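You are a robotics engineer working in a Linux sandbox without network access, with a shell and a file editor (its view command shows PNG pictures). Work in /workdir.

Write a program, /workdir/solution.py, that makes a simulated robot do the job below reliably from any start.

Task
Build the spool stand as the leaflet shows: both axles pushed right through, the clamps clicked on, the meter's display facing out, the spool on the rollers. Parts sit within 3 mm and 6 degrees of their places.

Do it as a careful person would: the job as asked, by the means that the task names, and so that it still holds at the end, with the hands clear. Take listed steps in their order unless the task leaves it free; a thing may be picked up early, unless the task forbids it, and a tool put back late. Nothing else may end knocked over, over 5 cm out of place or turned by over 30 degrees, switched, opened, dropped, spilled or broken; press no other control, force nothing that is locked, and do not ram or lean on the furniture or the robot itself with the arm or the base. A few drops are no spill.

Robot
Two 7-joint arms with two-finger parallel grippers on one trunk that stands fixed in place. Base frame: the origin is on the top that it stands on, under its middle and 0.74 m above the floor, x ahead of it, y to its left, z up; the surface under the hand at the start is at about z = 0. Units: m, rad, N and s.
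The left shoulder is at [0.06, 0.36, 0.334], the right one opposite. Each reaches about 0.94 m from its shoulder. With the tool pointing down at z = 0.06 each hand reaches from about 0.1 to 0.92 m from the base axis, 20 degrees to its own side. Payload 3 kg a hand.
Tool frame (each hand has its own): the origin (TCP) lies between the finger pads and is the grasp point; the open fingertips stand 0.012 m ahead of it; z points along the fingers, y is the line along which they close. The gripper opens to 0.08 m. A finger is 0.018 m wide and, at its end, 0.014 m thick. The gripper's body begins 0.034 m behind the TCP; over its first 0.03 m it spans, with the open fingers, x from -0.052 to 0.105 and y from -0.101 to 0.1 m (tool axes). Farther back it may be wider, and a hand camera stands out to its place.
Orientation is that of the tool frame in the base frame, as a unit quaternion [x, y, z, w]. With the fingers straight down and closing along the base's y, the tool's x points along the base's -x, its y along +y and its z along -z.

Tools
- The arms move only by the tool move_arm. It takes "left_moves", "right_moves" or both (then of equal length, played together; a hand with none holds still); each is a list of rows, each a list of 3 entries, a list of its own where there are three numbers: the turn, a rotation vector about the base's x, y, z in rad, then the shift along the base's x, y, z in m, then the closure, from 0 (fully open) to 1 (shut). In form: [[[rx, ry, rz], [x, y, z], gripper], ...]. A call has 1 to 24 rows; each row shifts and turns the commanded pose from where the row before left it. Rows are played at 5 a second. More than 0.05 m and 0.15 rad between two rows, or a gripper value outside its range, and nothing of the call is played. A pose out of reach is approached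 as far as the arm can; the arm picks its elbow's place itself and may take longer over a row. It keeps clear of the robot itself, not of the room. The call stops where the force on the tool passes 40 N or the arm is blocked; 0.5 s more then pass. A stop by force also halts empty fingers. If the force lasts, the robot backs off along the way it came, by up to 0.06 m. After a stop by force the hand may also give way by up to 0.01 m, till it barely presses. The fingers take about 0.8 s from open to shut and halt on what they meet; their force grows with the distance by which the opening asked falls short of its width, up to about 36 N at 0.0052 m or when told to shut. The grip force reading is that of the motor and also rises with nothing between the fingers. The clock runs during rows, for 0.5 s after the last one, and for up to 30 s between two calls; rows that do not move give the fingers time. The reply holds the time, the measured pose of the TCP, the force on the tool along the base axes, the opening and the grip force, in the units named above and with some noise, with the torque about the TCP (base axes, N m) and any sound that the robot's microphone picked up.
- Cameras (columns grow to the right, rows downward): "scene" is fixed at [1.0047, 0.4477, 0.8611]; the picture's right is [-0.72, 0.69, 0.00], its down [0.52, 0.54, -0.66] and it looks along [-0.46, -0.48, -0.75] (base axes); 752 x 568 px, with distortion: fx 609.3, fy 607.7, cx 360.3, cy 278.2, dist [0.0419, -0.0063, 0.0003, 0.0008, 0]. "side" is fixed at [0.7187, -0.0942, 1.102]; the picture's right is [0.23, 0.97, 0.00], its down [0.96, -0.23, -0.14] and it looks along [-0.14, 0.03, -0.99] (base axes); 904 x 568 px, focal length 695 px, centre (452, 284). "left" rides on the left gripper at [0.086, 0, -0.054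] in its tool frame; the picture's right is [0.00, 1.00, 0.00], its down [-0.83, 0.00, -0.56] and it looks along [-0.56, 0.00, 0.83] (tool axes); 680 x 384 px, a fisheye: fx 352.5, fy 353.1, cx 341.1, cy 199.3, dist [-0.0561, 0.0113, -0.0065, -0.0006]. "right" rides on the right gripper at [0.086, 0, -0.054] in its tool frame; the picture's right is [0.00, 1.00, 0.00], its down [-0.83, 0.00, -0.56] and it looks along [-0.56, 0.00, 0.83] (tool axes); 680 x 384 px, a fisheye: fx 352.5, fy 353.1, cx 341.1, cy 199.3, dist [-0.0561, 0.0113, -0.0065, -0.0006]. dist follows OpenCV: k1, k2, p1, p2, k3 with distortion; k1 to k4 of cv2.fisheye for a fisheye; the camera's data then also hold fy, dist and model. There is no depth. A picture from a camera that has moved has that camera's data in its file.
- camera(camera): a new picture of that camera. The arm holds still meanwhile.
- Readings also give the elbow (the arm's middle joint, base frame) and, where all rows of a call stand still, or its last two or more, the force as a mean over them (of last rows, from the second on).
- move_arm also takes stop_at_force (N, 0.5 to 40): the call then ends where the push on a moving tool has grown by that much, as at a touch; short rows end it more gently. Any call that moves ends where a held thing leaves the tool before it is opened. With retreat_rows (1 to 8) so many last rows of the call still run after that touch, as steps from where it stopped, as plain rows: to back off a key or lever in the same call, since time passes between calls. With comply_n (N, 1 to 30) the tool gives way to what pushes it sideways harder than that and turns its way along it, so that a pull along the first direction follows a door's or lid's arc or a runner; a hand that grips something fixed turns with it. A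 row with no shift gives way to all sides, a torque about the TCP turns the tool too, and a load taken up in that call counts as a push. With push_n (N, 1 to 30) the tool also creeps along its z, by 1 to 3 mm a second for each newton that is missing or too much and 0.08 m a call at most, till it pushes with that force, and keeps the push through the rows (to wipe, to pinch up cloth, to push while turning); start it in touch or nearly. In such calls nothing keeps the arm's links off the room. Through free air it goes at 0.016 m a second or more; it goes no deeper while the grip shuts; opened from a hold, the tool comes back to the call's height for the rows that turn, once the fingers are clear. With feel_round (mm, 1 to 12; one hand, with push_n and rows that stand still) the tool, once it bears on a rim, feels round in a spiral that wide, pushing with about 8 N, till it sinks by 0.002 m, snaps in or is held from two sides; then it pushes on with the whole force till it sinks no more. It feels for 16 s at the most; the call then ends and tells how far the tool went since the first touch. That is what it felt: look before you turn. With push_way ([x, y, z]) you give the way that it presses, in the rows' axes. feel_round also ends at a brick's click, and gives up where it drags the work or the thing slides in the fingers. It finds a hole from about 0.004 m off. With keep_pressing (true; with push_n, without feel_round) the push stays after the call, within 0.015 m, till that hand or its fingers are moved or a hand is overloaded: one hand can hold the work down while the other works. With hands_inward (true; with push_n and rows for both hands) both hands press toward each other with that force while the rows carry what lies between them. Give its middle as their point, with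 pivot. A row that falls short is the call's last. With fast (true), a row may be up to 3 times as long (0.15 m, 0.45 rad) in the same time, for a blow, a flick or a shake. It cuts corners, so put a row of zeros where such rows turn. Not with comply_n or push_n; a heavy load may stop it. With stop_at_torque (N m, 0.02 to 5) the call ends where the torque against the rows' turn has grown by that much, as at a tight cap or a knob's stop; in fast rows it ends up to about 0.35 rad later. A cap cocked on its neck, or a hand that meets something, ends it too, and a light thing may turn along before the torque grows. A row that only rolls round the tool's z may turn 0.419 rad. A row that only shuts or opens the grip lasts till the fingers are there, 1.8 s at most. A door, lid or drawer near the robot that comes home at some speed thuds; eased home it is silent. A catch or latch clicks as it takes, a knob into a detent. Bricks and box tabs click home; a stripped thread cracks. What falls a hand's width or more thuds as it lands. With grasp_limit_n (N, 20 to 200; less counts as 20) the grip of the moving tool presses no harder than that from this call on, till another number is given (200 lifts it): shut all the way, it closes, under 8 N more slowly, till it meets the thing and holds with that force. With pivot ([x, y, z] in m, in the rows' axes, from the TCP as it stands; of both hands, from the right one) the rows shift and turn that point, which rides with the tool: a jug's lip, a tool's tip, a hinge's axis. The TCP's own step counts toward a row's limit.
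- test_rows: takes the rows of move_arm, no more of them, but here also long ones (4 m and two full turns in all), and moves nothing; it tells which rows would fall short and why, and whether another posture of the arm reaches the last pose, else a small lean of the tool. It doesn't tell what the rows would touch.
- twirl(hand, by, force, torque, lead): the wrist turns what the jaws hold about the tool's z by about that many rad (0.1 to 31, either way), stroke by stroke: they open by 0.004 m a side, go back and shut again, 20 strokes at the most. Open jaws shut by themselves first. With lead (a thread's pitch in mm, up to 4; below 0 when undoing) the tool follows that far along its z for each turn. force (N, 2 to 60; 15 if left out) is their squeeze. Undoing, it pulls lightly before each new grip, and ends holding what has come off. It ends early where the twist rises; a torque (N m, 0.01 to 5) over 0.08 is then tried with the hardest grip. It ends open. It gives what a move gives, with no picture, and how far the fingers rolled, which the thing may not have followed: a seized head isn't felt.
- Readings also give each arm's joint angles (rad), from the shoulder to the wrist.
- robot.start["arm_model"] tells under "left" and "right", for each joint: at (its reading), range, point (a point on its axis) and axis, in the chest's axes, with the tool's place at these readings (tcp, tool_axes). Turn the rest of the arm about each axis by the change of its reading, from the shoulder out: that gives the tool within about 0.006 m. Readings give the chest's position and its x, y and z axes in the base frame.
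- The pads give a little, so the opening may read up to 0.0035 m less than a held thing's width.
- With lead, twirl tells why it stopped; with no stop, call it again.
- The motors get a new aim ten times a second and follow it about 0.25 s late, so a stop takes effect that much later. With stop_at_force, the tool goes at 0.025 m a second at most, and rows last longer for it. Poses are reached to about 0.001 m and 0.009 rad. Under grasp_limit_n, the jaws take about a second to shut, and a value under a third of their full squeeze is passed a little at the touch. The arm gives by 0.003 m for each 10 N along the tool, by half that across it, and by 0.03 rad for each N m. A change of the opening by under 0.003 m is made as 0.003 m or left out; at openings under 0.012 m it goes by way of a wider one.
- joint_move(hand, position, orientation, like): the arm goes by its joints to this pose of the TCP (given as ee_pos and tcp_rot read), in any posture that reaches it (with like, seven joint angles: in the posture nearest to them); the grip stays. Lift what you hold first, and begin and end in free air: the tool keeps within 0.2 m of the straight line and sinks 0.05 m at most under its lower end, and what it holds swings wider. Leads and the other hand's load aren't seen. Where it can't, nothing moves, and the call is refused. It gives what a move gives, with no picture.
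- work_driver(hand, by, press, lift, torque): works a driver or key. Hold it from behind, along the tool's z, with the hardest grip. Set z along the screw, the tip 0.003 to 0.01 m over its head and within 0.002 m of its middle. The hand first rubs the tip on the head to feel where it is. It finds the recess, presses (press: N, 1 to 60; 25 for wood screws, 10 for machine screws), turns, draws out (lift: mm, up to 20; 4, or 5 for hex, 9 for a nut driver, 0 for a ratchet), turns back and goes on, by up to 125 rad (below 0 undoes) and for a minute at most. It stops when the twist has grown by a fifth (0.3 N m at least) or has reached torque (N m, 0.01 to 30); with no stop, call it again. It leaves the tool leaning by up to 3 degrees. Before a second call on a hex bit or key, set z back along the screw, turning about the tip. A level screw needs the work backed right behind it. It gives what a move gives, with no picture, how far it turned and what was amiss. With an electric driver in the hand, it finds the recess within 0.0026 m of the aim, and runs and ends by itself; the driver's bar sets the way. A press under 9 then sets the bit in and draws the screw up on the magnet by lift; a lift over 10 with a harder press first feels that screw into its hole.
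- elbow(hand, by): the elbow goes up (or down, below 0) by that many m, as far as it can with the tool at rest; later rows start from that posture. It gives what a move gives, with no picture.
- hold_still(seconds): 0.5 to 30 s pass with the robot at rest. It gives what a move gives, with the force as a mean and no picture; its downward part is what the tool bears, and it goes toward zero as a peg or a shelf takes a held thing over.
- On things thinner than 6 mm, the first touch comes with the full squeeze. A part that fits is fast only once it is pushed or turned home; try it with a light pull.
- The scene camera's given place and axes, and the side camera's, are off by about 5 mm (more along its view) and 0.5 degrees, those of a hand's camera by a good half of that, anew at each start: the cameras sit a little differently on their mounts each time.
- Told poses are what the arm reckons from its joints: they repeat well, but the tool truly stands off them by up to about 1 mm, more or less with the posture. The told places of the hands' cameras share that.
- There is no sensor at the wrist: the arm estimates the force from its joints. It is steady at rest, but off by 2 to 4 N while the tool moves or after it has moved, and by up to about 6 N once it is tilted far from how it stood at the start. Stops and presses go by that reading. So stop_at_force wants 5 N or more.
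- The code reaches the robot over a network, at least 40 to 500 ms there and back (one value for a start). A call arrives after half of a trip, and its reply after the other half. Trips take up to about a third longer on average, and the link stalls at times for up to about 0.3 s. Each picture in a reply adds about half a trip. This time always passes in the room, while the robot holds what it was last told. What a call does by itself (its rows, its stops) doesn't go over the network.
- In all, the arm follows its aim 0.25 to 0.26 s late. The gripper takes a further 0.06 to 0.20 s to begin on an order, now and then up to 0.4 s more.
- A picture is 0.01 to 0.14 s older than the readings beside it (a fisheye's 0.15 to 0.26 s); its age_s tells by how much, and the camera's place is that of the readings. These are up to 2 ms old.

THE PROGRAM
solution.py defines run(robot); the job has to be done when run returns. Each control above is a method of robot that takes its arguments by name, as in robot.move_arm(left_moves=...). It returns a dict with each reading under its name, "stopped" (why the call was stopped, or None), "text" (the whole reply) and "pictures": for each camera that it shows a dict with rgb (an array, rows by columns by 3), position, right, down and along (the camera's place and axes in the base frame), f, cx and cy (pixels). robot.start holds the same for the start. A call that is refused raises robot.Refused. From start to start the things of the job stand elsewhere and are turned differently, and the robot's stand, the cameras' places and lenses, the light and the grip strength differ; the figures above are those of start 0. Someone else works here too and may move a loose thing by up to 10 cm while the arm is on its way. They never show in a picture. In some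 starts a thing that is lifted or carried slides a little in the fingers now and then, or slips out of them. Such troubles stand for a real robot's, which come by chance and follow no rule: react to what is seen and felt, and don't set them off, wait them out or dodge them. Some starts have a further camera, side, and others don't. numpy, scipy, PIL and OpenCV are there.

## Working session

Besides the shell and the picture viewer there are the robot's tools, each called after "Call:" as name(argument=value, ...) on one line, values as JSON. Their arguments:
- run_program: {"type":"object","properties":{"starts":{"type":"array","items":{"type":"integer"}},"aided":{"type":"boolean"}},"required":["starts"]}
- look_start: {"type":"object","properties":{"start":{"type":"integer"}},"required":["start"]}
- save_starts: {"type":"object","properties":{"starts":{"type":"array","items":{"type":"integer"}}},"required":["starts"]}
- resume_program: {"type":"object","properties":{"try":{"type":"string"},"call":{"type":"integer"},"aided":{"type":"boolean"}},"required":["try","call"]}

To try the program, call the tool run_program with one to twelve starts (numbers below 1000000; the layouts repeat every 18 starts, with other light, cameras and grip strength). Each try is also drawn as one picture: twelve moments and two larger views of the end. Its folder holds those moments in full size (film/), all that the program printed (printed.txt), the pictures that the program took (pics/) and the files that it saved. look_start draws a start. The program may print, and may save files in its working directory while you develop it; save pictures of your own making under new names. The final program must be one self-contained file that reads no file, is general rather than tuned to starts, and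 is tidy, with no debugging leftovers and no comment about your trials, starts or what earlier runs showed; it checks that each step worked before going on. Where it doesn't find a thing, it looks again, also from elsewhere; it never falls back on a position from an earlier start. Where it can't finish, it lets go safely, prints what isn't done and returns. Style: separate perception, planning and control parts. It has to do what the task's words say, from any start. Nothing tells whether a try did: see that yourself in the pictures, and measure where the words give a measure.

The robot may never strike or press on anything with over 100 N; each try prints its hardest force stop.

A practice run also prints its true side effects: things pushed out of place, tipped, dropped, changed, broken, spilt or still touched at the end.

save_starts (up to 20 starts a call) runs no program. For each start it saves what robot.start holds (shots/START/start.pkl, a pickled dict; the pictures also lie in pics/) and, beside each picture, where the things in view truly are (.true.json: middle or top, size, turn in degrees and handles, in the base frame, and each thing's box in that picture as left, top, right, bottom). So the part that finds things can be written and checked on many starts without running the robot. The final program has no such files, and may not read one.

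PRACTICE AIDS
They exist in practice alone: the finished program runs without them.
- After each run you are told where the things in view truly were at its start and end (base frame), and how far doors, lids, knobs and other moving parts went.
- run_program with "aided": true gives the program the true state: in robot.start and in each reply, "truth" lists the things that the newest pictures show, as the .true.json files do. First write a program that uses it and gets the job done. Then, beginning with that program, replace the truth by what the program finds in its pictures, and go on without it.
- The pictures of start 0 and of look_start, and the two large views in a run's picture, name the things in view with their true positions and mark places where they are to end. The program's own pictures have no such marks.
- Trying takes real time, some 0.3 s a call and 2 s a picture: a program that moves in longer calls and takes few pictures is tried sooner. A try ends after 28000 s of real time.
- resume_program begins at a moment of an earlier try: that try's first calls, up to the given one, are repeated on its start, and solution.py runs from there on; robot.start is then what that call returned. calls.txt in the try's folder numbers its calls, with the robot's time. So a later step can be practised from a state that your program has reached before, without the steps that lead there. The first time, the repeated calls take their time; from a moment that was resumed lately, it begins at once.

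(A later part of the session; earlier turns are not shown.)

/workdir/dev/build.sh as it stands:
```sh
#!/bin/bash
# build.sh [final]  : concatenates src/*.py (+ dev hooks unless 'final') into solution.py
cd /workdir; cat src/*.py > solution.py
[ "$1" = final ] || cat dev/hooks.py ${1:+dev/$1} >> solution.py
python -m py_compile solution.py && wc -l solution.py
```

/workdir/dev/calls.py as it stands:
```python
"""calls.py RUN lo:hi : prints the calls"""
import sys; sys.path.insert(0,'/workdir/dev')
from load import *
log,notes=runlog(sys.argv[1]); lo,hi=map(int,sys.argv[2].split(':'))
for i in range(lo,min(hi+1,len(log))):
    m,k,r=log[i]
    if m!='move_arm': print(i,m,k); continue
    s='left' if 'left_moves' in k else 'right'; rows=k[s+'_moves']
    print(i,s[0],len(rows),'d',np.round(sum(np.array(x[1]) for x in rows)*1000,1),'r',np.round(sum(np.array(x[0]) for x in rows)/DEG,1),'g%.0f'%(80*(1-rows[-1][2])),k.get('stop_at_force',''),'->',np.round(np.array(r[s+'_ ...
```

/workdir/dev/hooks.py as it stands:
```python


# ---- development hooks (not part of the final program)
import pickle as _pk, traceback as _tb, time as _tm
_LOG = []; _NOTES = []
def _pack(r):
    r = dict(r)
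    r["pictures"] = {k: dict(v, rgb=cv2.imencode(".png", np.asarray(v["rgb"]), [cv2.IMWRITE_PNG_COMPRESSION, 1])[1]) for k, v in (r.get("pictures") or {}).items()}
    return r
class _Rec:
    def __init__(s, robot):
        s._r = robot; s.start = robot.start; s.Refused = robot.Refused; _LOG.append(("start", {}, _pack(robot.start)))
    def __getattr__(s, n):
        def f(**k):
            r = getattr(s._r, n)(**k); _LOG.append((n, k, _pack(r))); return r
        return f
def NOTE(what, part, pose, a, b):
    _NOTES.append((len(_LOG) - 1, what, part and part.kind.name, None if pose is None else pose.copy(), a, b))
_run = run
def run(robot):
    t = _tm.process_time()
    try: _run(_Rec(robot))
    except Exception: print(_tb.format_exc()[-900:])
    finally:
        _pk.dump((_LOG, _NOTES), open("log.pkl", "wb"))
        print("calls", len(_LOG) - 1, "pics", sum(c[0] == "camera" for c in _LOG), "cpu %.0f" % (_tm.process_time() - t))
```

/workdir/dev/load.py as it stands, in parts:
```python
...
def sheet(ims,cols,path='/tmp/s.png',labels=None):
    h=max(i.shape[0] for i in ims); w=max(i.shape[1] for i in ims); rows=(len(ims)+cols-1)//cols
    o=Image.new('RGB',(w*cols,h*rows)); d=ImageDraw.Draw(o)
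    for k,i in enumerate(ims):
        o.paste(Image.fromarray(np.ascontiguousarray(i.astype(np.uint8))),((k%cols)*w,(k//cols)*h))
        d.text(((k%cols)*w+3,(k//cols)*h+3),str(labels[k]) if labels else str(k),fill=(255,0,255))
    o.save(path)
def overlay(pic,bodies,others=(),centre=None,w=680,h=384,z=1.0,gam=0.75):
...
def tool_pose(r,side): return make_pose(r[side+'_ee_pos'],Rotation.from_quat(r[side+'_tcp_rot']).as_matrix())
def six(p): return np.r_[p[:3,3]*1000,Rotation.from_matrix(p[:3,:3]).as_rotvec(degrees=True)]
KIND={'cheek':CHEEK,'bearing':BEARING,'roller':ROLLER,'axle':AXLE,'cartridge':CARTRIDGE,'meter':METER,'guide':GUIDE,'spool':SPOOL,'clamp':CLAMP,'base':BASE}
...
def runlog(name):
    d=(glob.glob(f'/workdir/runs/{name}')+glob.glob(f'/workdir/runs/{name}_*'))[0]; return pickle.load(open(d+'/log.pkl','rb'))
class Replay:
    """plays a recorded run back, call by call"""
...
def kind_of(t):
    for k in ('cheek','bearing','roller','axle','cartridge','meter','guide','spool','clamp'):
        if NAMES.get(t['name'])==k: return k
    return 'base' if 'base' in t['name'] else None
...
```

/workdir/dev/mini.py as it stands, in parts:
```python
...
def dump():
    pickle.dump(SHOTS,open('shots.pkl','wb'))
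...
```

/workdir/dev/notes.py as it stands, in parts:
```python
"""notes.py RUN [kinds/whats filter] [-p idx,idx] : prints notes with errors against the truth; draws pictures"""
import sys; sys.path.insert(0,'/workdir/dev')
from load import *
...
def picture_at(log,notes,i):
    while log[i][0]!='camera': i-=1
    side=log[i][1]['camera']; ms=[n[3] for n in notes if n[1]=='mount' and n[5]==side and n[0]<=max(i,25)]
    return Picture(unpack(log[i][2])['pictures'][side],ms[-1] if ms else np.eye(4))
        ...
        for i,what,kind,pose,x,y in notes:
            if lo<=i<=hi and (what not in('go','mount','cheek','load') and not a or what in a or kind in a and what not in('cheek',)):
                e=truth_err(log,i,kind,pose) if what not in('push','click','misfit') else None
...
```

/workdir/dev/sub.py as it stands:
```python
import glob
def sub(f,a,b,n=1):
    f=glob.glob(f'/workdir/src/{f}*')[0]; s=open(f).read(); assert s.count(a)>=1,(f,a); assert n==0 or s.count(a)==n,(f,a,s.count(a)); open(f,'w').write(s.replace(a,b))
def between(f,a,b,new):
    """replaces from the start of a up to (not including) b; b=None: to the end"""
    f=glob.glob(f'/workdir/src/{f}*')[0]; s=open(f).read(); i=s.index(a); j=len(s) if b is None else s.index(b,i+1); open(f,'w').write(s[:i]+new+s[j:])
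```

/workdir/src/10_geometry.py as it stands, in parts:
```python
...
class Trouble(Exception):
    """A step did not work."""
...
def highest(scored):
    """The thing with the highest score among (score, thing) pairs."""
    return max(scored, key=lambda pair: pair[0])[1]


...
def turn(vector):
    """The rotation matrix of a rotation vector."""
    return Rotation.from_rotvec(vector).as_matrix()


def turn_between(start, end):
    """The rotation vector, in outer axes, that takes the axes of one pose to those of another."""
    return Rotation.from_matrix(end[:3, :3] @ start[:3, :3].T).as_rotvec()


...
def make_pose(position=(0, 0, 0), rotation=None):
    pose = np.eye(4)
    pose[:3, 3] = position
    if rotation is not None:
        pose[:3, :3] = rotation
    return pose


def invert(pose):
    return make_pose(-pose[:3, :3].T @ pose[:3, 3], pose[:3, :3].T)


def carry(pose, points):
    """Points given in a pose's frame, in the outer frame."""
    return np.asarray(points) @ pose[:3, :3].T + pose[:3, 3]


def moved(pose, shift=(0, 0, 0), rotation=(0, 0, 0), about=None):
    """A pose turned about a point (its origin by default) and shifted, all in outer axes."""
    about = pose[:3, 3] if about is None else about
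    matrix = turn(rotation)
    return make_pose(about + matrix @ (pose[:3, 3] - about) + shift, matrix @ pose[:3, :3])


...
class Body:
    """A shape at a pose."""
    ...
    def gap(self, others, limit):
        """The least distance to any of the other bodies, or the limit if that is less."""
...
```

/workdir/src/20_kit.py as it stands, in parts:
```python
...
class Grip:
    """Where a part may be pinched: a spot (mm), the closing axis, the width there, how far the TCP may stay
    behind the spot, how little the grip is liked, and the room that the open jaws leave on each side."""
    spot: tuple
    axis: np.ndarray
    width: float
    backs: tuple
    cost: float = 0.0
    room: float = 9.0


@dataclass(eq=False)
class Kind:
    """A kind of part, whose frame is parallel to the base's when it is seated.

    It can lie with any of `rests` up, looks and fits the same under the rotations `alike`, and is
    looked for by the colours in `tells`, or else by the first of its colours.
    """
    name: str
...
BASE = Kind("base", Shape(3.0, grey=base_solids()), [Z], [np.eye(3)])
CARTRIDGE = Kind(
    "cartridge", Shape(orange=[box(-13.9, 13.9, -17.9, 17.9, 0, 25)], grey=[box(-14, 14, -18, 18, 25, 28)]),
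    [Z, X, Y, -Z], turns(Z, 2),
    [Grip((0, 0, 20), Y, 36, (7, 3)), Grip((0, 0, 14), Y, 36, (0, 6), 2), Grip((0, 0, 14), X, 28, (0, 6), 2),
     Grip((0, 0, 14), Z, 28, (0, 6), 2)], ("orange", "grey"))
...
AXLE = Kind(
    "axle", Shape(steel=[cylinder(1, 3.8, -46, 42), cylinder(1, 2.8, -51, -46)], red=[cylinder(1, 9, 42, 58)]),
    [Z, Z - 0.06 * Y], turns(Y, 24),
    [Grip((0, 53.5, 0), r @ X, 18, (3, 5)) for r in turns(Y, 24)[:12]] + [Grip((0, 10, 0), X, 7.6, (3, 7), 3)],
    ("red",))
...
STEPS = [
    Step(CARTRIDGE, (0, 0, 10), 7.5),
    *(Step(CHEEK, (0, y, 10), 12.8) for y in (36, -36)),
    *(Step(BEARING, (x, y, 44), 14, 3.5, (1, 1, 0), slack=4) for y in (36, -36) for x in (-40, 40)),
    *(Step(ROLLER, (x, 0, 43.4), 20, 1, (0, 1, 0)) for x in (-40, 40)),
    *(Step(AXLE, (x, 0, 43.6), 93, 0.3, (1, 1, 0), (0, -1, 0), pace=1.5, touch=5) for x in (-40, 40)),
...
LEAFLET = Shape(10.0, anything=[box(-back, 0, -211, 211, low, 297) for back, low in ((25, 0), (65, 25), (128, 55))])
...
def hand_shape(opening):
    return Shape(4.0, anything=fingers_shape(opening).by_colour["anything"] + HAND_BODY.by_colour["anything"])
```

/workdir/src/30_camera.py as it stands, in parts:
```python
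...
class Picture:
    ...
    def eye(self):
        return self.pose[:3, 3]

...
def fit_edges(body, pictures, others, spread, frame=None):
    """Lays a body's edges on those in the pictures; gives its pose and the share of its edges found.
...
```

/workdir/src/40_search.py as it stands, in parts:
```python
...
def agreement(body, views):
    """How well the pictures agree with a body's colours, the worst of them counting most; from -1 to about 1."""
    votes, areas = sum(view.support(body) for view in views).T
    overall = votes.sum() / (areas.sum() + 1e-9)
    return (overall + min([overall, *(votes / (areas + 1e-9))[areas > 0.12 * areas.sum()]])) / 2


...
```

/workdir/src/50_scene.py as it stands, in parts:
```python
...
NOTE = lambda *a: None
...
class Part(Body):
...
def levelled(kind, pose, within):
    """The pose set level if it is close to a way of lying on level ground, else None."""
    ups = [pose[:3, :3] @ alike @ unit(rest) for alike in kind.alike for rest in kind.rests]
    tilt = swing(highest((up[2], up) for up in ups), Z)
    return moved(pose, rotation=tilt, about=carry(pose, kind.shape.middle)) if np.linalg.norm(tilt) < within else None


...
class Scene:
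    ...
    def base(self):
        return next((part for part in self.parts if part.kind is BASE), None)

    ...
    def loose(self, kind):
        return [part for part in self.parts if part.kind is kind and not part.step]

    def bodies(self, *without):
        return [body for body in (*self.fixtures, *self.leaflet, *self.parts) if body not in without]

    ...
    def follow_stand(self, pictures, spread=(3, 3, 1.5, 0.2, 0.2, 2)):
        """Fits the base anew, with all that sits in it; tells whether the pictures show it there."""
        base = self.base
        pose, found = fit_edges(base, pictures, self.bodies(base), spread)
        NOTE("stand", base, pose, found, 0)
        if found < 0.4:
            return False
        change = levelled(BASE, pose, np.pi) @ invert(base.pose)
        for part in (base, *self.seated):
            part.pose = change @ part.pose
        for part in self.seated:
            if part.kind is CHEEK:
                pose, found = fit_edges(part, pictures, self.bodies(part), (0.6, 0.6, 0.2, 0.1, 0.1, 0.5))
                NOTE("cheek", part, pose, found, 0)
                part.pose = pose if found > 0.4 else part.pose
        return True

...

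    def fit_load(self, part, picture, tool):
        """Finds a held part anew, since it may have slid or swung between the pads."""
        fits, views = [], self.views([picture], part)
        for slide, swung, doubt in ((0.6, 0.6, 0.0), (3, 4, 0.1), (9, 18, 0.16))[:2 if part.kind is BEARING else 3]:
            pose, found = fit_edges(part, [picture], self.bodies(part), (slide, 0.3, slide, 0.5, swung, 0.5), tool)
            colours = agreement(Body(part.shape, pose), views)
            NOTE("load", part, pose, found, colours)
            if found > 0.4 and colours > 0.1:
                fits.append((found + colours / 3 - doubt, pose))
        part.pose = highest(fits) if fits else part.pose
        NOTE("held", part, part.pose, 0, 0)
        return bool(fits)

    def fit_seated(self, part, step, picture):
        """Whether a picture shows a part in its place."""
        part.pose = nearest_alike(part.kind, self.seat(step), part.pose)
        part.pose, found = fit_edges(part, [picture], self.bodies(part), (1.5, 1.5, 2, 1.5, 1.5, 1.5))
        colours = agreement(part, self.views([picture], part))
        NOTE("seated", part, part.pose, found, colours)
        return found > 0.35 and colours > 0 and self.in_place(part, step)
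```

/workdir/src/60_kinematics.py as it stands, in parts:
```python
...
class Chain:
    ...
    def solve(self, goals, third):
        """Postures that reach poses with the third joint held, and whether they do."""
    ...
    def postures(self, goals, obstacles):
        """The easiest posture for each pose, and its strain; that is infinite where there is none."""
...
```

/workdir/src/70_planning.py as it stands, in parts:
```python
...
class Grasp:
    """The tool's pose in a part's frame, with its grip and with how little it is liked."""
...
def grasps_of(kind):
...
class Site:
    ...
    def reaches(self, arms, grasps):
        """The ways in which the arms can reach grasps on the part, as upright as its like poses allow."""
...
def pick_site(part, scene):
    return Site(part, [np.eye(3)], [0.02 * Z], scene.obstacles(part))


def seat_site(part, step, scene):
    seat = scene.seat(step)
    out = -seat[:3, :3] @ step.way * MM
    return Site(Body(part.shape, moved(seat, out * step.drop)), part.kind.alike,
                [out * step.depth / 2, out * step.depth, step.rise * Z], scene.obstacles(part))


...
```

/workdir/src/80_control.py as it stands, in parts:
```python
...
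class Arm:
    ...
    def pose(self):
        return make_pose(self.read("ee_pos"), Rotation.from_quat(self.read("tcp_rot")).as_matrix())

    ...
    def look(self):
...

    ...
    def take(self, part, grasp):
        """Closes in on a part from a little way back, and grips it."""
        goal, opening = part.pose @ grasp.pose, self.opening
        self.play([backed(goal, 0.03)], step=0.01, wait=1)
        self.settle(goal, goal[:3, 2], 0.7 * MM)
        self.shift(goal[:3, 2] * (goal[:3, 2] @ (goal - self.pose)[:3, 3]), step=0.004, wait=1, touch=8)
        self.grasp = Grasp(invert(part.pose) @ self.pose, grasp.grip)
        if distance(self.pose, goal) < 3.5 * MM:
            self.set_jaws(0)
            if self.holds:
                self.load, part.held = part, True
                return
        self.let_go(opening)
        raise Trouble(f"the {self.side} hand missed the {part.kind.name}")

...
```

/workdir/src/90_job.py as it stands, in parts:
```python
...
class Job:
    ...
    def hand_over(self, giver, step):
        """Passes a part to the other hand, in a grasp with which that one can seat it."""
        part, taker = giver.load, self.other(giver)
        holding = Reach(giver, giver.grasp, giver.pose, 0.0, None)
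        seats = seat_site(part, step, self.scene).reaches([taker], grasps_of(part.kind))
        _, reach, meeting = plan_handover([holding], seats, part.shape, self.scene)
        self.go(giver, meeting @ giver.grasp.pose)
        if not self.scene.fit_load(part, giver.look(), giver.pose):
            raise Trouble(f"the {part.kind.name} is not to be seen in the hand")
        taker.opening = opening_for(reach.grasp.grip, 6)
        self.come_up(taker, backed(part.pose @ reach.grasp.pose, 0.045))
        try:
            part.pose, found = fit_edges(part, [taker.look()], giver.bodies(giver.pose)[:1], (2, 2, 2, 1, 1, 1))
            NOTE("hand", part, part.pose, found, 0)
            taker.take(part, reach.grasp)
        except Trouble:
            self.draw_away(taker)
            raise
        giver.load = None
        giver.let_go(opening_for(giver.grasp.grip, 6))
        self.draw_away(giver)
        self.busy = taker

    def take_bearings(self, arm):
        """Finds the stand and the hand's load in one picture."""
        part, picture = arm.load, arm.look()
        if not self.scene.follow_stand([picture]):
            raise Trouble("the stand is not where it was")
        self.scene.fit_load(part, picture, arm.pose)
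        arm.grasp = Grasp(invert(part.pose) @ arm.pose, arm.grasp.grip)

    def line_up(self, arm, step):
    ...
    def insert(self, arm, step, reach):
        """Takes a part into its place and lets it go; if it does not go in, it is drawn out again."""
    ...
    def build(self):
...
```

```bash
cd /workdir; export OMP_NUM_THREADS=1; python - <<'E'
import sys; sys.path.insert(0,'dev')
from load import *
from notes import picture_at
ims=[]
for run,i in (('020_start0',27),('020_start4',28),('020_start4',44)):
    log,notes=runlog(run); p=picture_at(log,notes,i)
    ns=[n for n in notes if n[0]==i and n[1]=='load']
    for n in ns[:2]:
        ims.append(overlay(p,[Body(CARTRIDGE.shape,n[3])],centre=carry(n[3],CARTRIDGE.shape.middle),w=640,h=420,z=2.2))
        print(six(invert(tool_pose(log[i-1][2],'right'))@n[3]))
    print([t for t in log[i][2]['truth'] if kind_of(t)=='cartridge'])
sheet(ims,2)
E
```

```text
[ -0.84   0.39  25.14   0.24 179.18   0.33]
[   4.1    -0.14   24.45   -0.56 -175.49   -0.3 ]
[{'name': 'desiccant cartridge', 'centre': [0.5, -0.012, 0.051], 'size': [0.036, 0.028, 0.028], 'yaw': 91.0, 'tilt': 0, 'foot_top_z': [0.037, 0.065]}]
[ -1.06   0.42  27.16 179.9   -0.06   2.75]
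[ -2.17   0.61  27.73 179.88  -0.23   3.85]
[{'name': 'desiccant cartridge', 'centre': [0.5, -0.013, 0.05], 'size': [0.036, 0.028, 0.028], 'yaw': 90.0, 'tilt': 0, 'foot_top_z': [0.036, 0.064]}]
[ -1.8    0.68  27.35 179.59  -0.04   3.61]
[ -0.82   0.79  28.5  179.58  -0.02  -1.43]
[{'name': 'desiccant cartridge', 'centre': [0.499, -0.011, 0.036], 'size': [0.036, 0.028, 0.028], 'yaw': 90.0, 'tilt': 2, 'foot_top_z': [0.022, 0.051]}]
```

View /tmp/s.png

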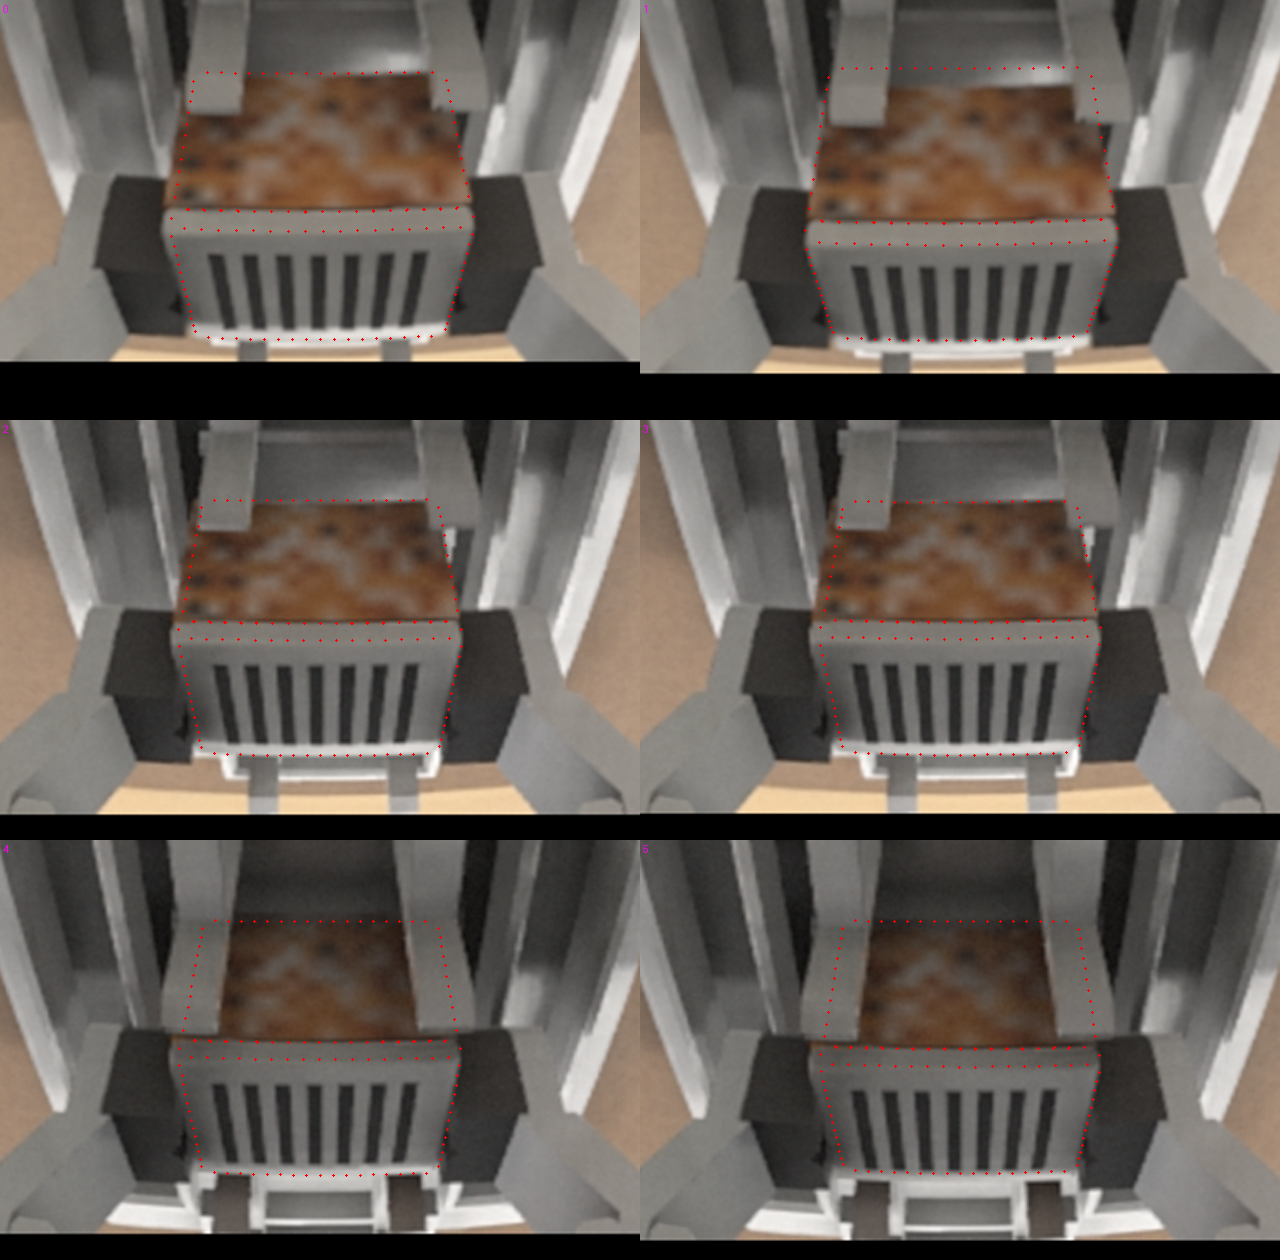

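```bash
cd /workdir; export OMP_NUM_THREADS=1; cat >> dev/hooks.py <<'E'
_work_on = Job.work_on
def _state(job):
    s = job.scene
    return dict(board=s.board, leaflet=[b.pose for b in s.leaflet], busy=job.arms.index(job.busy),
                parts=[(p.kind.name, p.pose.copy(), p.step and STEPS.index(p.step), p.held, p.display_seen) for p in s.parts],
                arms=[({k: v for k, v in a.reply.items() if k.startswith(a.side)}, a.aim, a.opening, a.mount, a.load and s.parts.index(a.load),
                       a.load and (a.grasp.pose, next(i for i, g in enumerate(a.load.kind.grips) if g is a.grasp.grip))) for a in job.arms])
def _w(job, step):
    try: _work_on(job, step)
    finally: _NOTES.append((len(_LOG) - 1, "state", None, None, STEPS.index(step), _state(job)))
Job.work_on = _w
E
cat >> dev/load.py <<'E'
def job_at(run,i,robot=None):
    """the Job as it stood at the last state note at or before call i"""
    R=Replay(run); n=[n for n in R.notes if n[1]=='state' and n[0]<=i][-1]; st=n[5]; job=Job(R); R.i=n[0]; s=job.scene
    s.board=st['board']; s.leaflet=[Body(LEAFLET,p) for p in st['leaflet']]; job.busy=job.arms[st['busy']]
    s.parts=[Part(KIND[k].shape,p,KIND[k],None if sp is None else STEPS[sp],h,0,d) for k,p,sp,h,d in st['parts']]
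    for a,(r,aim,op,m,ld,g) in zip(job.arms,st['arms']):
        a.reply,a.aim,a.opening,a.mount=r,aim,op,m
        if ld is not None: a.load=s.parts[ld]; a.grasp=Grasp(g[0],a.load.kind.grips[g[1]])
    return job,STEPS[n[4]]
E
sed -i "s/what not in('go','mount','cheek','load')/what not in('go','mount','cheek','load','state')/" dev/notes.py
cat > /tmp/a.py <<'E'
import sys; sys.path.insert(0,'/workdir/dev')
from load import *
R=Replay('020_start4'); job=Job(R)
class Stop(Exception): pass
w=job.work_on
def ww(step):
    try: w(step)
    except Trouble:
        if step.kind is AXLE: raise Stop
        raise
job.work_on=ww
try: job.build()
except Stop: pass
s=job.scene
pickle.dump([(p.kind.name,p.pose,p.step and STEPS.index(p.step)) for p in s.parts],open('/tmp/st.pkl','wb'))
step=[x for x in STEPS if x.kind is AXLE][0]
for part in s.loose(AXLE):
    print(six(part.pose))
    picks = pick_site(part, s).reaches(job.arms, grasps_of(part.kind)); seats = seat_site(part, step, s).reaches(job.arms, grasps_of(part.kind))
    print(len(picks),len(seats), sum(np.isfinite(r.tightness) for r in picks[:200]), sum(np.isfinite(r.tightness) for r in seats))
    r=min(seats,key=lambda r:r.cost+r.grasp.cost); print(six(r.tool))
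    for sh in r.site.shifts:
        h=Body(hand_shape(18),moved(r.tool,sh)); print([(getattr(o,'kind',None) and o.kind.name,round(h.gap([o],0.004)*1000,1)) for o in r.site.obstacles if h.gap([o],0.004)<0.004])
    h=Body(hand_shape(24),r.tool); print([(getattr(o,'kind',None) and o.kind.name,round(h.gap([o],0.004)*1000,1)) for o in [r.site.body,*r.site.obstacles] if h.gap([o],0.004)<0.004])
E
time python /tmp/a.py
```

```text
cartridge: the cartridge did not go in
cartridge: the cartridge did not go in
[591.27 216.14  20.74   0.    -0.    -3.78]
178 0 51 0Traceback (most recent call last):
  File "/tmp/a.py", line 21, in <module>
    r=min(seats,key=lambda r:r.cost+r.grasp.cost); print(six(r.tool))
ValueError: min() iterable argument is empty

real	0m48.180s
user	0m45.153s
sys	0m0.281s
```

```bash
cd /workdir; export OMP_NUM_THREADS=1; cat > /tmp/b.py <<'E'
import sys; sys.path.insert(0,'/workdir/dev')
from load import *
R=Replay('020_start4'); job=Job(R); s=job.scene
s.parts=[Part(KIND[k].shape,p,KIND[k],None if sp is None else STEPS[sp]) for k,p,sp in pickle.load(open('/tmp/st.pkl','rb'))]
for p in s.parts: print(p.kind.name,six(p.pose),p.step is not None)
step=[x for x in STEPS if x.kind is AXLE][0]; part=s.loose(AXLE)[0]
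site=seat_site(part,step,s); print(six(site.body.pose))
print(len(site.reaches(job.arms,grasps_of(AXLE))))
E
time python /tmp/b.py
```

```text
spool [411.22 319.39  81.06   0.     0.01 179.54] False
base [499.98 -10.43   7.63   0.     0.    -0.39] False
cheek [498.86 -47.37  16.99   0.5    0.02  -0.57] True
cheek [500.28  26.31  16.72   1.48  -0.13   0.1 ] True
clamp [ 393.76 -405.98    9.71   -0.01    0.01  179.94] False
clamp [ 393.78 -343.88    9.95   -0.     -0.     -0.18] False
guide [ 419.86 -135.71    8.6     0.02   -0.01  179.72] False
axle [591.27 216.14  20.74   0.    -0.    -3.78] False
axle [532.08 217.7   23.53   0.01  -0.    -0.45] False
cartridge [499.74 -10.25  18.16   0.79  -0.38 179.58] True
roller [540.67 -12.72  48.83   1.5    0.07  -0.8 ] True
roller [458.59 -11.02  51.21  -0.22 -15.    -0.35] True
meter [610.1  409.9    8.27   0.01  -0.   -94.13] False
bearing [539.02 -48.95  54.45   0.38  -0.03  -1.36] True
bearing [539.7   27.62  54.23   1.07  -0.02  -0.15] True
bearing [458.54 -48.64  52.27   0.     0.02 179.27] True
bearing [458.64  27.95  52.89   0.     0.05 179.37] True
[458.38 -10.74  51.92   0.     0.    -0.39]
0
real	0m2.464s
user	0m1.755s
sys	0m0.141s
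```

```bash
cd /workdir; export OMP_NUM_THREADS=1; cat >> /tmp/b.py <<'E'
g=grasps_of(AXLE); print(len(g))
poses = np.array([site.body.pose @ make_pose(rotation=alike) for alike in site.alike])
tools = poses @ np.array([grasp.pose for grasp in g])[:, None]
downs=-tools[...,2,2]; print(downs.max())
k=np.unravel_index(downs.argmax(),downs.shape); t=tools[k]; print(six(t))
for a in job.arms: print(a.chain.postures(t[None],site.obstacles), a.chain.solve(t[None],0))
print(len(seat_site(part,step,s).reaches(job.arms,g)), step, len(job.arms))
E
time python /tmp/b.py | tail -8 | cut -c1-400
```

```text
       [ 0.  ,  1.  ,  0.  ],
       [ 0.87,  0.  ,  0.5 ]]), array([[ 0.71,  0.  , -0.71],
       [ 0.  ,  1.  ,  0.  ],
       [ 0.71,  0.  ,  0.71]]), array([[ 0.87,  0.  , -0.5 ],
       [ 0.  ,  1.  ,  0.  ],
       [ 0.5 ,  0.  ,  0.87]]), array([[ 0.97,  0.  , -0.26],
       [ 0.  ,  1.  ,  0.  ],
       [ 0.26,  0.  ,  0.97]])], grips=[Grip(spot=(0, 53.5, 0), axis=array([1., 0., 0.]), width=18, backs=(3, 5), cost=0.0, room=9.0), Grip(spot=(0, 53.5, 0), axis=array([ 0.97,  0.  , -0.26]), width=18, backs=(3, 5), cost=0.0, room=9.0), Grip(spot=(0, 53.5, 0), axis=array([ 0.87,  0.  , -0.5 ]), width=18, backs=(3, 5), cost=0.0, room=9.0), Grip(spot=(0, 53.5, 0), axis=array([ 0.71,  0.  , -0.71])
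real	0m2.200s
user	0m1.866s
sys	0m0.130s
```

```bash
cd /workdir; export OMP_NUM_THREADS=1; sed -i '$d' /tmp/b.py; python /tmp/b.py | tail -6 | cut -c1-300
```

```text
0
1248
1.0157158448674575
[ 458.76   45.78   54.97 -127.71 -126.84    0.  ]
(array([[ 0.67,  0.42,  0.  ,  2.35, -0.  ,  0.37, -0.91]]), array([inf])) (array([[ 0.67,  0.42,  0.  ,  2.35, -0.  ,  0.37, -0.91]]), array([False]))
(array([[ 0.79,  0.53,  0.  ,  2.13, -0.  ,  0.48, -3.91]]), array([inf])) (array([[ 0.79,  0.53,  0.  ,  2.13, -0.  ,  0.48, -3.91]]), array([False]))
```

```bash
cd /workdir; export OMP_NUM_THREADS=1; python - <<'E'
import sys; sys.path.insert(0,'dev')
from sub import *
sub('50','''        change = levelled(BASE, pose, np.pi) @ invert(base.pose)
        for part in (base, *self.seated):
            part.pose = change @ part.pose
        for part in self.seated:
''','''        before, base.pose = base.pose, levelled(BASE, pose, np.pi)
        for part in self.seated:
            part.pose = base.pose @ invert(before) @ part.pose
''')
between('50','    def fit_load(','    def fit_seated(','''    def slid(self, part, picture, tool):
        """Whether a picture shows that a held part has slid or swung between the pads; if so, it is fitted anew."""
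        fits, views = [], self.views([picture], part)
        for slide, swung, doubt in ((0.6, 0.6, 0.0), (3, 4, 0.3), (9, 18, 0.4)):
            pose, found = fit_edges(part, [picture], self.bodies(part), (slide, 0.3, slide, 0.3, swung, 0.3), tool)
            colours = agreement(Body(part.shape, pose), views)
            NOTE("load", part, pose, found, colours)
            fits.append((found + colours / 2 - doubt, pose if doubt else None))
        pose = highest(fits)
        part.pose = part.pose if pose is None else pose
        NOTE("held", part, part.pose, pose is not None, 0)
        return pose is not None

''')
sub('70','''    cost: float = 0.0


@lru_cache(maxsize=None)
def grasps_of''','''    cost: float = 0.0

    def as_measured(self, part, tool):
        """The grasp that a tool really has on a part, which the pads keep centred and square."""
        change = invert(part.pose @ self.pose) @ tool
        rotation = turn(turn_between(np.eye(4), change) * Y)
        return Grasp(self.pose @ make_pose(change[:3, 3] * (1, 0, 1), rotation), self.grip)


@lru_cache(maxsize=None)
def grasps_of''')
sub('80','self.grasp = Grasp(invert(part.pose) @ self.pose, grasp.grip)','self.grasp = grasp.as_measured(part, self.pose)')
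sub('90','''        self.scene.fit_load(part, picture, arm.pose)
        arm.grasp = Grasp(invert(part.pose) @ arm.pose, arm.grasp.grip)
''','''        if self.scene.slid(part, picture, arm.pose):
            arm.grasp = arm.grasp.as_measured(part, arm.pose)
''')
sub('90','''        if not self.scene.fit_load(part, giver.look(), giver.pose):
            raise Trouble(f"the {part.kind.name} is not to be seen in the hand")
''','''        if self.scene.slid(part, giver.look(), giver.pose):
            giver.grasp = giver.grasp.as_measured(part, giver.pose)
            raise Trouble(f"the {part.kind.name} has slid in the hand")
''')
E
dev/build.sh
```

```text
1771 solution.py
```

Call:
run_program(starts=[0,4], aided=true)

```text
start 0: the program ran to its end; ended at 541 s after 206 calls; force stops 0; side effects: none; picture: runs/021_start0/film.png
truly, at the start (base frame, m): side cheek middle [0.55, -0.405, 0.027], turned 90.0 degrees; side cheek middle [0.55, -0.343, 0.027], turned 90.0 degrees; red bearing middle [0.589, -0.265, 0.019], turned 0.0 degrees; red bearing middle [0.589, -0.205, 0.019], turned 0.0 degrees; red bearing middle [0.519, -0.265, 0.019], turned 0.0 degrees; red bearing middle [0.519, -0.205, 0.019], turned 0.0 degrees; flanged roller middle [0.429, -0.235, 0.026], turned 0.0 degrees; knobbed axle middle [0.594, 0.222, 0.021], turned 0.0 degrees; flanged roller middle [0.359, -0.235, 0.026], turned 0.0 degrees; knobbed axle middle [0.534, 0.222, 0.021], turned 0.0 degrees; desiccant cartridge middle [0.57, -0.135, 0.022], turned 90.0 degrees; humidity meter middle [0.553, 0.408, 0.024], turned 125.0 degrees; filament guide middle [0.42, -0.135, 0.048], turned 90.0 degrees; sample spool middle [0.41, 0.32, 0.08], turned -142.0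 degrees; bearing clamp middle [0.395, -0.405, 0.022], turned 90.0 degrees; bearing clamp middle [0.395, -0.343, 0.022], turned 90.0 degrees
truly, at the end (base frame, m): side cheek middle [0.55, -0.405, 0.027], turned 90.0 degrees; side cheek middle [0.55, -0.343, 0.027], turned 90.0 degrees; red bearing middle [0.589, -0.265, 0.019], turned 0.0 degrees; red bearing middle [0.589, -0.205, 0.019], turned 0.0 degrees; red bearing middle [0.519, -0.265, 0.019], turned 0.0 degrees; red bearing middle [0.519, -0.205, 0.019], turned 0.0 degrees; flanged roller middle [0.429, -0.235, 0.026], turned 0.0 degrees; knobbed axle middle [0.594, 0.222, 0.021], turned 0.0 degrees; flanged roller middle [0.359, -0.235, 0.026], turned 0.0 degrees; knobbed axle middle [0.534, 0.222, 0.021], turned 0.0 degrees; desiccant cartridge middle [0.586, -0.174, 0.022], turned -91.0 degrees; humidity meter middle [0.553, 0.408, 0.024], turned 125.0 degrees; filament guide middle [0.42, -0.135, 0.048], turned 90.0 degrees; sample spool middle [0.41, 0.32, 0.08], turned -144.0 degrees; bearing clamp middle [0.395, -0.405, 0.022], turned 90.0 degrees; bearing clamp middle [0.395, -0.343, 0.022], turned 90.0 degrees
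cartridge: the cartridge slipped out of the hand
cartridge: the cartridge is not where it was
cartridge: the cartridge is not where it was
cartridge: the cartridge is not where it was
cartridge: the cartridge is not where it was
cartridge: the cartridge is not where it was
Stopped: the cartridge could not be put in. Not done: cartridge, cheek, cheek, bearing, bearing, bearing, bearing, roller, roller, axle, axle, clamp, clamp, guide, meter, spool
calls 206 pics 86 cpu 114

start 4: the program ran to its end; ended at 855 s after 423 calls; force stops 0; side effects: none; picture: runs/021_start4/film.png
truly, at the start (base frame, m): side cheek middle [0.55, -0.405, 0.027], turned 90.0 degrees; side cheek middle [0.55, -0.343, 0.027], turned 90.0 degrees; red bearing middle [0.589, -0.265, 0.019], turned 0.0 degrees; red bearing middle [0.589, -0.205, 0.019], turned 0.0 degrees; red bearing middle [0.519, -0.265, 0.019], turned 0.0 degrees; red bearing middle [0.519, -0.205, 0.019], turned 0.0 degrees; flanged roller middle [0.429, -0.235, 0.026], turned 0.0 degrees; knobbed axle middle [0.595, 0.221, 0.021], turned 0.0 degrees; flanged roller middle [0.359, -0.235, 0.026], turned 0.0 degrees; knobbed axle middle [0.535, 0.221, 0.021], turned 0.0 degrees; desiccant cartridge middle [0.57, -0.135, 0.022], turned 90.0 degrees; humidity meter middle [0.609, 0.412, 0.024], turned -4.0 degrees; filament guide middle [0.42, -0.135, 0.048], turned 90.0 degrees; sample spool middle [0.41, 0.32, 0.08], turned -140.0 degrees; bearing clamp middle [0.395, -0.405, 0.022], turned 90.0 degrees; bearing clamp middle [0.395, -0.343, 0.022], turned 90.0 degrees
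truly, at the end (base frame, m): side cheek middle [0.5, -0.046, 0.037], turned 90.0 degrees; side cheek middle [0.5, 0.026, 0.037], turned 90.0 degrees; red bearing middle [0.54, -0.047, 0.052], turned 180.0 degrees; red bearing middle [0.54, 0.026, 0.052], turned 0.0 degrees; red bearing middle [0.46, -0.047, 0.052], turned -1.0 degrees; red bearing middle [0.46, 0.026, 0.052], turned -180.0 degrees; flanged roller middle [0.46, -0.011, 0.051], turned 0.0 degrees; knobbed axle middle [0.54, -0.006, 0.051], turned 0.0 degrees; flanged roller middle [0.54, -0.011, 0.051], turned 0.0 degrees; knobbed axle middle [0.46, -0.005, 0.051], turned 0.0 degrees; desiccant cartridge middle [0.5, -0.01, 0.032], turned 90.0 degrees; humidity meter middle [0.609, 0.412, 0.024], turned -4.0 degrees; filament guide middle [0.419, -0.109, 0.024], turned -90.0 degrees; sample spool middle [0.41, 0.32, 0.08], turned 0.0 degrees; bearing clamp middle [0.5, 0.026, 0.058], turned 90.0 degrees; bearing clamp middle [0.5, -0.046, 0.058], turned 90.0 degrees
roller: the roller did not go in
roller: the roller did not go in
roller: the roller did not go in
roller: the roller did not go in
roller: the roller did not go in
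roller: the roller did not go in
clamp: the left arm fell short
clamp: the clamp did not go in
clamp: the clamp did not go in
guide: the guide slipped out of the hand
guide: the left hand missed the guide
guide: the left hand missed the guide
guide: the left hand missed the guide
guide: the left hand missed the guide
guide: the left hand missed the guide
Stopped: the guide could not be put in. Not done: guide, meter, spool
calls 423 pics 99 cpu 108
```

```bash
cd /workdir; export OMP_NUM_THREADS=1; python dev/notes.py 021_start4 160:430 confirm held push trouble seated click| cut -c1-150 | sed 's/stopped in row//; s/the force on the tool changed/F/; s/(right hand)/R/; s/(left hand)/L/'; python dev/calls.py 021_start0 22:28; python dev/notes.py 021_start0 0:70 confirm trouble
```

```text
166 held roller  False 0 err [-0.2  0.4 -0.8]
170 push roller  21.54 ( 4 R: F [-0.2  1.   0.4] [ -0.1  -5.1 -20.9   0.2   0.3   0.1]) 
171 trouble   0 the roller did not go in 
173 held roller  False 0 err [-0.   0.1 -1.4]
176 push roller  13.45 ( 7 R: F [-0.7 -0.2  0.8] [ -1.   -4.  -12.9   0.   -0.1   0.3]) 
177 trouble   0 the roller did not go in 
179 held roller  False 0 err [ 0.6  0.7 -0.9]
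182 push roller  13.97 ( 7 R: F [-0.6  0.4  2.7] [ -0.3  -4.9 -13.2  -0.1   0.    0.3]) 
183 trouble   0 the roller did not go in 
185 held roller  False 0 err [ 0.1  0.7 -1.8]
192 push roller  13.49 ( 7 R: F [-1.3 -0.7  1.7] [ -0.9  -3.1 -13.1  -0.2  -0.1  -0.3]) 
193 trouble   0 the roller did not go in 
195 held roller  False 0 err [ 0.6  0.5 -1.5]
198 push roller  21.17 ( 3 R: F [ 0.3 -1.6  0.5] [  1.1  -5.  -20.6   0.1  -0.2   0.4]) 
199 trouble   0 the roller did not go in 
201 held roller  False 0 err [-0.1  0.9 -1.1]
204 push roller  0.14 (None [-1.1  0.8  0.8] [-0.7 -0.5 -0.   0.1 -0.1  0. ]) 
205 held roller  False 0 err [ 0.2  0.6 -1.6]
208 seated roller  0.81 0.92 err [-0.8 -1.5  0. ]
211 confirm roller  0.79 0.95 err [-1.  -0.8 -0.1]
215 confirm roller  0.79 0.94 err [ 0.1 -0.9 -0.6]
222 held roller  False 0 err [ 0.2 -1.8 -1.3]
225 push roller  14.50 ( 7 L: F  [ 1.  -1.1  0.6] [  0.4  -2.6 -14.3   0.1   0.1   0.5]) 
226 trouble   0 the roller did not go in 
228 held roller  False 0 err [-0.1 -1.3 -1.1]
230 push roller  -0.02 (None [-1.2 -0.7 -1. ] [ 0.1 -1.1  0.3  0.  -0.1 -0.2]) 
231 held roller  False 0 err [-0.4 -1.4 -1.2]
234 seated roller  0.87 0.87 err [-0.2 -1.3 -1.1]
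236 confirm axle  0.66 0.28 err [ 1.3 -0.8 -4.2]
238 confirm axle  0.63 0.87 err [-1.7 -0.1 -2.5]
245 held axle  False 0 err [-0.5 -2.1  0.7]
258 held axle  False 0 err [-0.5 -1.8  2.3]
263 push axle  -0.87 (None [-0.4  1.  -0.3] [ 0.9 -0.5 -0.1  0.2  0.3 -0.1]) 
264 held axle  False 0 err [ 0.1 -2.3  1.1]
267 seated axle  1.00 1.47 err [-0.2 -1.3  1.3]
270 confirm axle  0.86 0.78 err [-1.1 -0.1 -0.7]
272 confirm axle  0.76 0.97 err [-0.6 -0.3 -1. ]
280 held axle  False 0 err [-0.4 -0.5 -0.7]
287 push axle  -0.40 (None [-0.7 -0.4 -2. ] [-0.4  0.5 -0.3  0.   0.2  0.1]) 
288 held axle  False 0 err [-0.5 -0.4 -1. ]
291 seated axle  0.92 1.45 err [ 0.6 -2.6  1.1]
295 confirm clamp  1.00 1.00 err [-0.4 -1.1  0.8]
298 trouble   0 the left arm fell short 
302 confirm clamp  0.85 1.00 err [ 0.  -1.2 -0.2]
304 confirm clamp  0.86 0.98 err [ 0.5 -0.1  2.9]
311 held clamp  False 0 err [ 0.7 -0.3  3.2]
314 push clamp  10.60 ( 3 R: F [-0.7 -1.2  1.4] [  0.    0.6 -10.6   0.1   0.    0.3]) 
315 trouble   0 the clamp did not go in 
317 held clamp  False 0 err [0.7 0.3 2.7]
319 push clamp  11.07 ( 4 R: F [-0.5  0.9  1.5] [  0.4   0.3 -11.1  -0.1  -0.2  -0.1]) 
320 trouble   0 the clamp did not go in 
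322 held clamp  False 0 err [0.5 0.3 3.4]
324 push clamp  1.21 (None [0.3 0.3 2.9] [-1.1 -0.4 -1.2  0.2  0.1  0. ]) 
325 click clamp  True ( 10 R: the force on the tool change [-1.   0.4  2.6]) 
327 held clamp  False 0 err [0.6 0.3 2.7]
330 seated clamp  0.99 0.94 err [-0.7 -0.1  0.8]
334 confirm clamp  0.92 0.87 err [-0.1 -0.2 -0.7]
336 confirm clamp  0.94 0.95 err [-0.2 -1.4 -1.9]
343 held clamp  False 0 err [-0.5  0.4 -1.4]
347 push clamp  0.14 (None [-2.2  0.4  1. ] [ 0.2 -0.2 -0.1 -0.2 -0.1 -0.1]) 
348 click clamp  True ( 11 L: F [-2.6  2.7  2.9]) 
350 held clamp  False 0 err [ 0.3  0.2 -1.7]
353 seated clamp  1.00 0.96 err [ 0.7 -1.8  1.1]
355 confirm guide  0.91 0.90 err [-3.9 -0.4 -3.7]
357 confirm guide  0.86 0.88 err [ 0.6 -0.6  0.3]
363 trouble   0 the guide slipped out of the hand 
371 confirm guide  0.97 1.00 err [-1.1 -1.3 -1.2]
373 confirm guide  0.96 0.99 err [ 0.6 -1.1  0.7]
379 trouble   0 the left hand missed the guide 
381 confirm guide  0.96 1.00 err [-0.5 -1.2 -0.2]
383 confirm guide  0.95 1.00 err [ 0.3 -0.9  0.6]
390 trouble   0 the left hand missed the guide 
392 confirm guide  0.95 1.00 err [-0.4 -1.4 -0.5]
394 confirm guide  0.98 0.99 err [ 0.3 -1.2  0.2]
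400 trouble   0 the left hand missed the guide 
402 confirm guide  0.95 1.00 err [-0.4 -1.5 -0.4]
404 confirm guide  0.97 1.00 err [ 0.4 -1.2  0.4]
410 trouble   0 the left hand missed the guide 
412 confirm guide  0.93 1.00 err [-0.2 -1.5 -0.3]
414 confirm guide  0.95 1.00 err [ 0.2 -1.2  0.2]
421 trouble   0 the left hand missed the guide 
22 r 3 d [ -0.2  -2.  -17.1] r [ 3.9 -0.3 -0.3] g54  -> [ 570.9 -136.4   64.5] F [-0.4, 1.1, 1.0] w53.8  
23 r 2 d [-0.3  1.1 -0. ] r [0. 0. 0.] g54  -> [ 570.6 -134.8   64.6] F [0.5, 1.0, 0.2] w53.8  
24 r 9 d [  0.    0.  -30.3] r [0. 0. 0.] g54 8 -> [ 570.5 -135.2   34. ] F [-0.4, 0.6, 0.8] w53.8  
25 r 2 d [0 0 0] r [0. 0. 0.] g0  -> [ 570.5 -135.3   34.1] F [-0.4, 0.7, 0.7] w35.5  
26 r 2 d [ 0.  0. 20.] r [0. 0. 0.] g0  -> [ 570.4 -135.4   53.9] F [-0.1, 0.5, -0.7] w35.5  
27 r 10 d [-69.7 121.7  10. ] r [-0.   0.   0.4] g0  -> [522.7 -51.7  94.6] F [0.2, -0.5, -0.4] w0.0 stopped in row 6 (right hand): the held  
28 r 12 d [ 44.8  -0.  119.9] r [ 0.5 25.3 -0.3] g0  -> [567.4 -51.9 214.6] F [-2.6, 0.6, -0.2] w0.0  
19 confirm cartridge  0.88 0.63 err [ 0.6 -2.   1.5]
21 confirm cartridge  0.81 0.74 err [ 0.6  0.  -0.7]
27 trouble   0 the cartridge slipped out of the hand 
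34 confirm cartridge  0.89 0.16 err [-1.4 -0.1 -1.9]
36 confirm cartridge  0.47 -0.14 err [-47.6  28.9  -2.2]
36 trouble   0 the cartridge is not where it was 
69 confirm cartridge  0.07 -0.38 err [-126.1  -81.3    8.4]
69 trouble   0 the cartridge is not where it was 
```

```bash
cd /workdir; export OMP_NUM_THREADS=1; python - <<'E'
import sys; sys.path.insert(0,'dev')
from load import *
from notes import picture_at
ims=[]
for run,i,kind in (('021_start0',34,'cartridge'),('021_start0',36,'cartridge'),('021_start4',371,'guide'),('021_start4',373,'guide')):
    log,notes=runlog(run); p=picture_at(log,notes,i)
    n=[n for n in notes if n[0]==i and n[1]=='confirm'][0]
    t=[t for t in log[i][2]['truth'] if kind_of(t)==kind][0]; print(t)
    ims.append(overlay(p,[Body(KIND[kind].shape,n[3])],centre=t['centre'],w=500,h=330,z=1.6))
log,notes=runlog('021_start4')
for i in (173,185): ims.append(overlay(picture_at(log,notes,i),[],centre=(340,230),w=500,h=330,z=1.1))
print([t for t in log[173][2]['truth'] if kind_of(t) in('roller','cheek')])
sheet(ims,2)
E
python dev/calls.py 021_start4 374:379; python dev/calls.py 021_start4 167:171;  python dev/calls.py 021_start4 174:177
```

```text
{'name': 'desiccant cartridge', 'centre': [0.54, -0.145, 0.022], 'size': [0.036, 0.028, 0.028], 'yaw': -91.0, 'tilt': 180, 'foot_top_z': [0.008, 0.036]}
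{'name': 'desiccant cartridge', 'centre': [0.586, -0.174, 0.022], 'size': [0.036, 0.028, 0.028], 'yaw': -91.0, 'tilt': 180, 'foot_top_z': [0.008, 0.036]}
{'name': 'filament guide', 'centre': [0.419, -0.109, 0.024], 'size': [0.024, 0.012, 0.08], 'yaw': -90.0, 'tilt': 98, 'foot_top_z': [0.006, 0.041]}
{'name': 'filament guide', 'centre': [0.419, -0.109, 0.024], 'size': [0.024, 0.012, 0.08], 'yaw': -90.0, 'tilt': 98, 'foot_top_z': [0.006, 0.041]}
[{'name': 'side cheek', 'centre': [0.5, -0.046, 0.037], 'size': [0.012, 0.12, 0.037], 'yaw': 90.0, 'tilt': 0, 'foot_top_z': [0.018, 0.055]}, {'name': 'side cheek', 'centre': [0.5, 0.026, 0.037], 'size': [0.012, 0.12, 0.037], 'yaw': 90.0, 'tilt': 0, 'foot_top_z': [0.018, 0.055]}, {'name': 'flanged roller', 'centre': [0.459, -0.012, 0.087], 'size': [0.032, 0.032, 0.058], 'yaw': -12.0, 'tilt': 93, 'foot_top_z': [0.065, 0.109]}, {'name': 'flanged roller', 'centre': [0.359, -0.235, 0.026], 'size': [0.032, 0.032, 0.058], 'yaw': 0.0, 'tilt': 90, 'foot_top_z': [0.008, 0.044]}]
374 l 3 d [  3.5   4.2 -11.8] r [-2.6  1.5  2.2] g30  -> [ 422.4 -134.5   55.2] F [-0.3, 1.0, 0.7] w29.9  
375 l 2 d [-1.3  0.8  0.1] r [0. 0. 0.] g30  -> [ 421.1 -133.1   55.2] F [-0.6, 1.8, 0.9] w29.9  
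376 l 8 d [ -0.8   3.5 -27.7] r [0. 0. 0.] g30 8 -> [ 420.2 -129.5   27.4] F [-0.2, -0.2, 0.9] w29.9  
377 l 2 d [0 0 0] r [0. 0. 0.] g0  -> [ 420.4 -129.5   27.4] F [0.7, -0.3, 1.0] w19.0  
378 l 2 d [0 0 0] r [0. 0. 0.] g30  -> [ 420.4 -129.5   27.4] F [-0.3, -0.3, 1.1] w29.9  
379 l 6 d [ 1.3 -5.6 44.6] r [0. 0. 0.] g30  -> [ 421.2 -135.1   72. ] F [-0.6, 0.6, 1.5] w29.9  
167 r 3 d [  0.7  -1.2 -10.9] r [ 0. -0. -0.] g0  -> [457.9 -13.9  81.5] F [0.2, -0.5, 11.0] w22.6  
168 r 2 d [0.5 1.8 0. ] r [ 0.   0.  -0.2] g0  -> [458.7 -12.3  80.9] F [-0.7, -1.0, 10.3] w22.6  
169 r 2 d [-0.2  0.5  0. ] r [0. 0. 0.] g0  -> [458.8 -11.3  81.1] F [-0.1, -1.3, 9.9] w22.6  
170 r 13 d [  0.    0.  -23.5] r [0. 0. 0.] g0 8.0 -> [458.  -11.6  79.1] F [-0.2, 1.0, 0.4] w22.6 stopped in row 4 (right hand): the force 
171 r 3 d [ 0.5 -0.1 10.4] r [0.3 0.2 0.1] g0  -> [457.7 -11.9  90.3] F [0.1, -0.5, -1.9] w22.6  
174 r 3 d [ -0.2   0.1 -11.1] r [0. 0. 0.] g0  -> [458.  -12.5  79.1] F [-0.9, 0.4, 1.6] w22.6  
175 r 2 d [0.2 0.7 0. ] r [0. 0. 0.] g0  -> [458.2 -11.4  78.9] F [-0.3, -0.4, 1.1] w22.6  
176 r 12 d [  0.    0.  -21.5] r [0. 0. 0.] g0 8.0 -> [458.8 -10.6  70.9] F [-0.7, -0.2, 0.8] w22.6 stopped in row 7 (right hand): the force 
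177 r 3 d [-0.5 -1.  18.7] r [-0.2  0.   0.3] g0  -> [457.6 -12.5  90.2] F [-1.7, -0.8, -0.2] w22.6  
```

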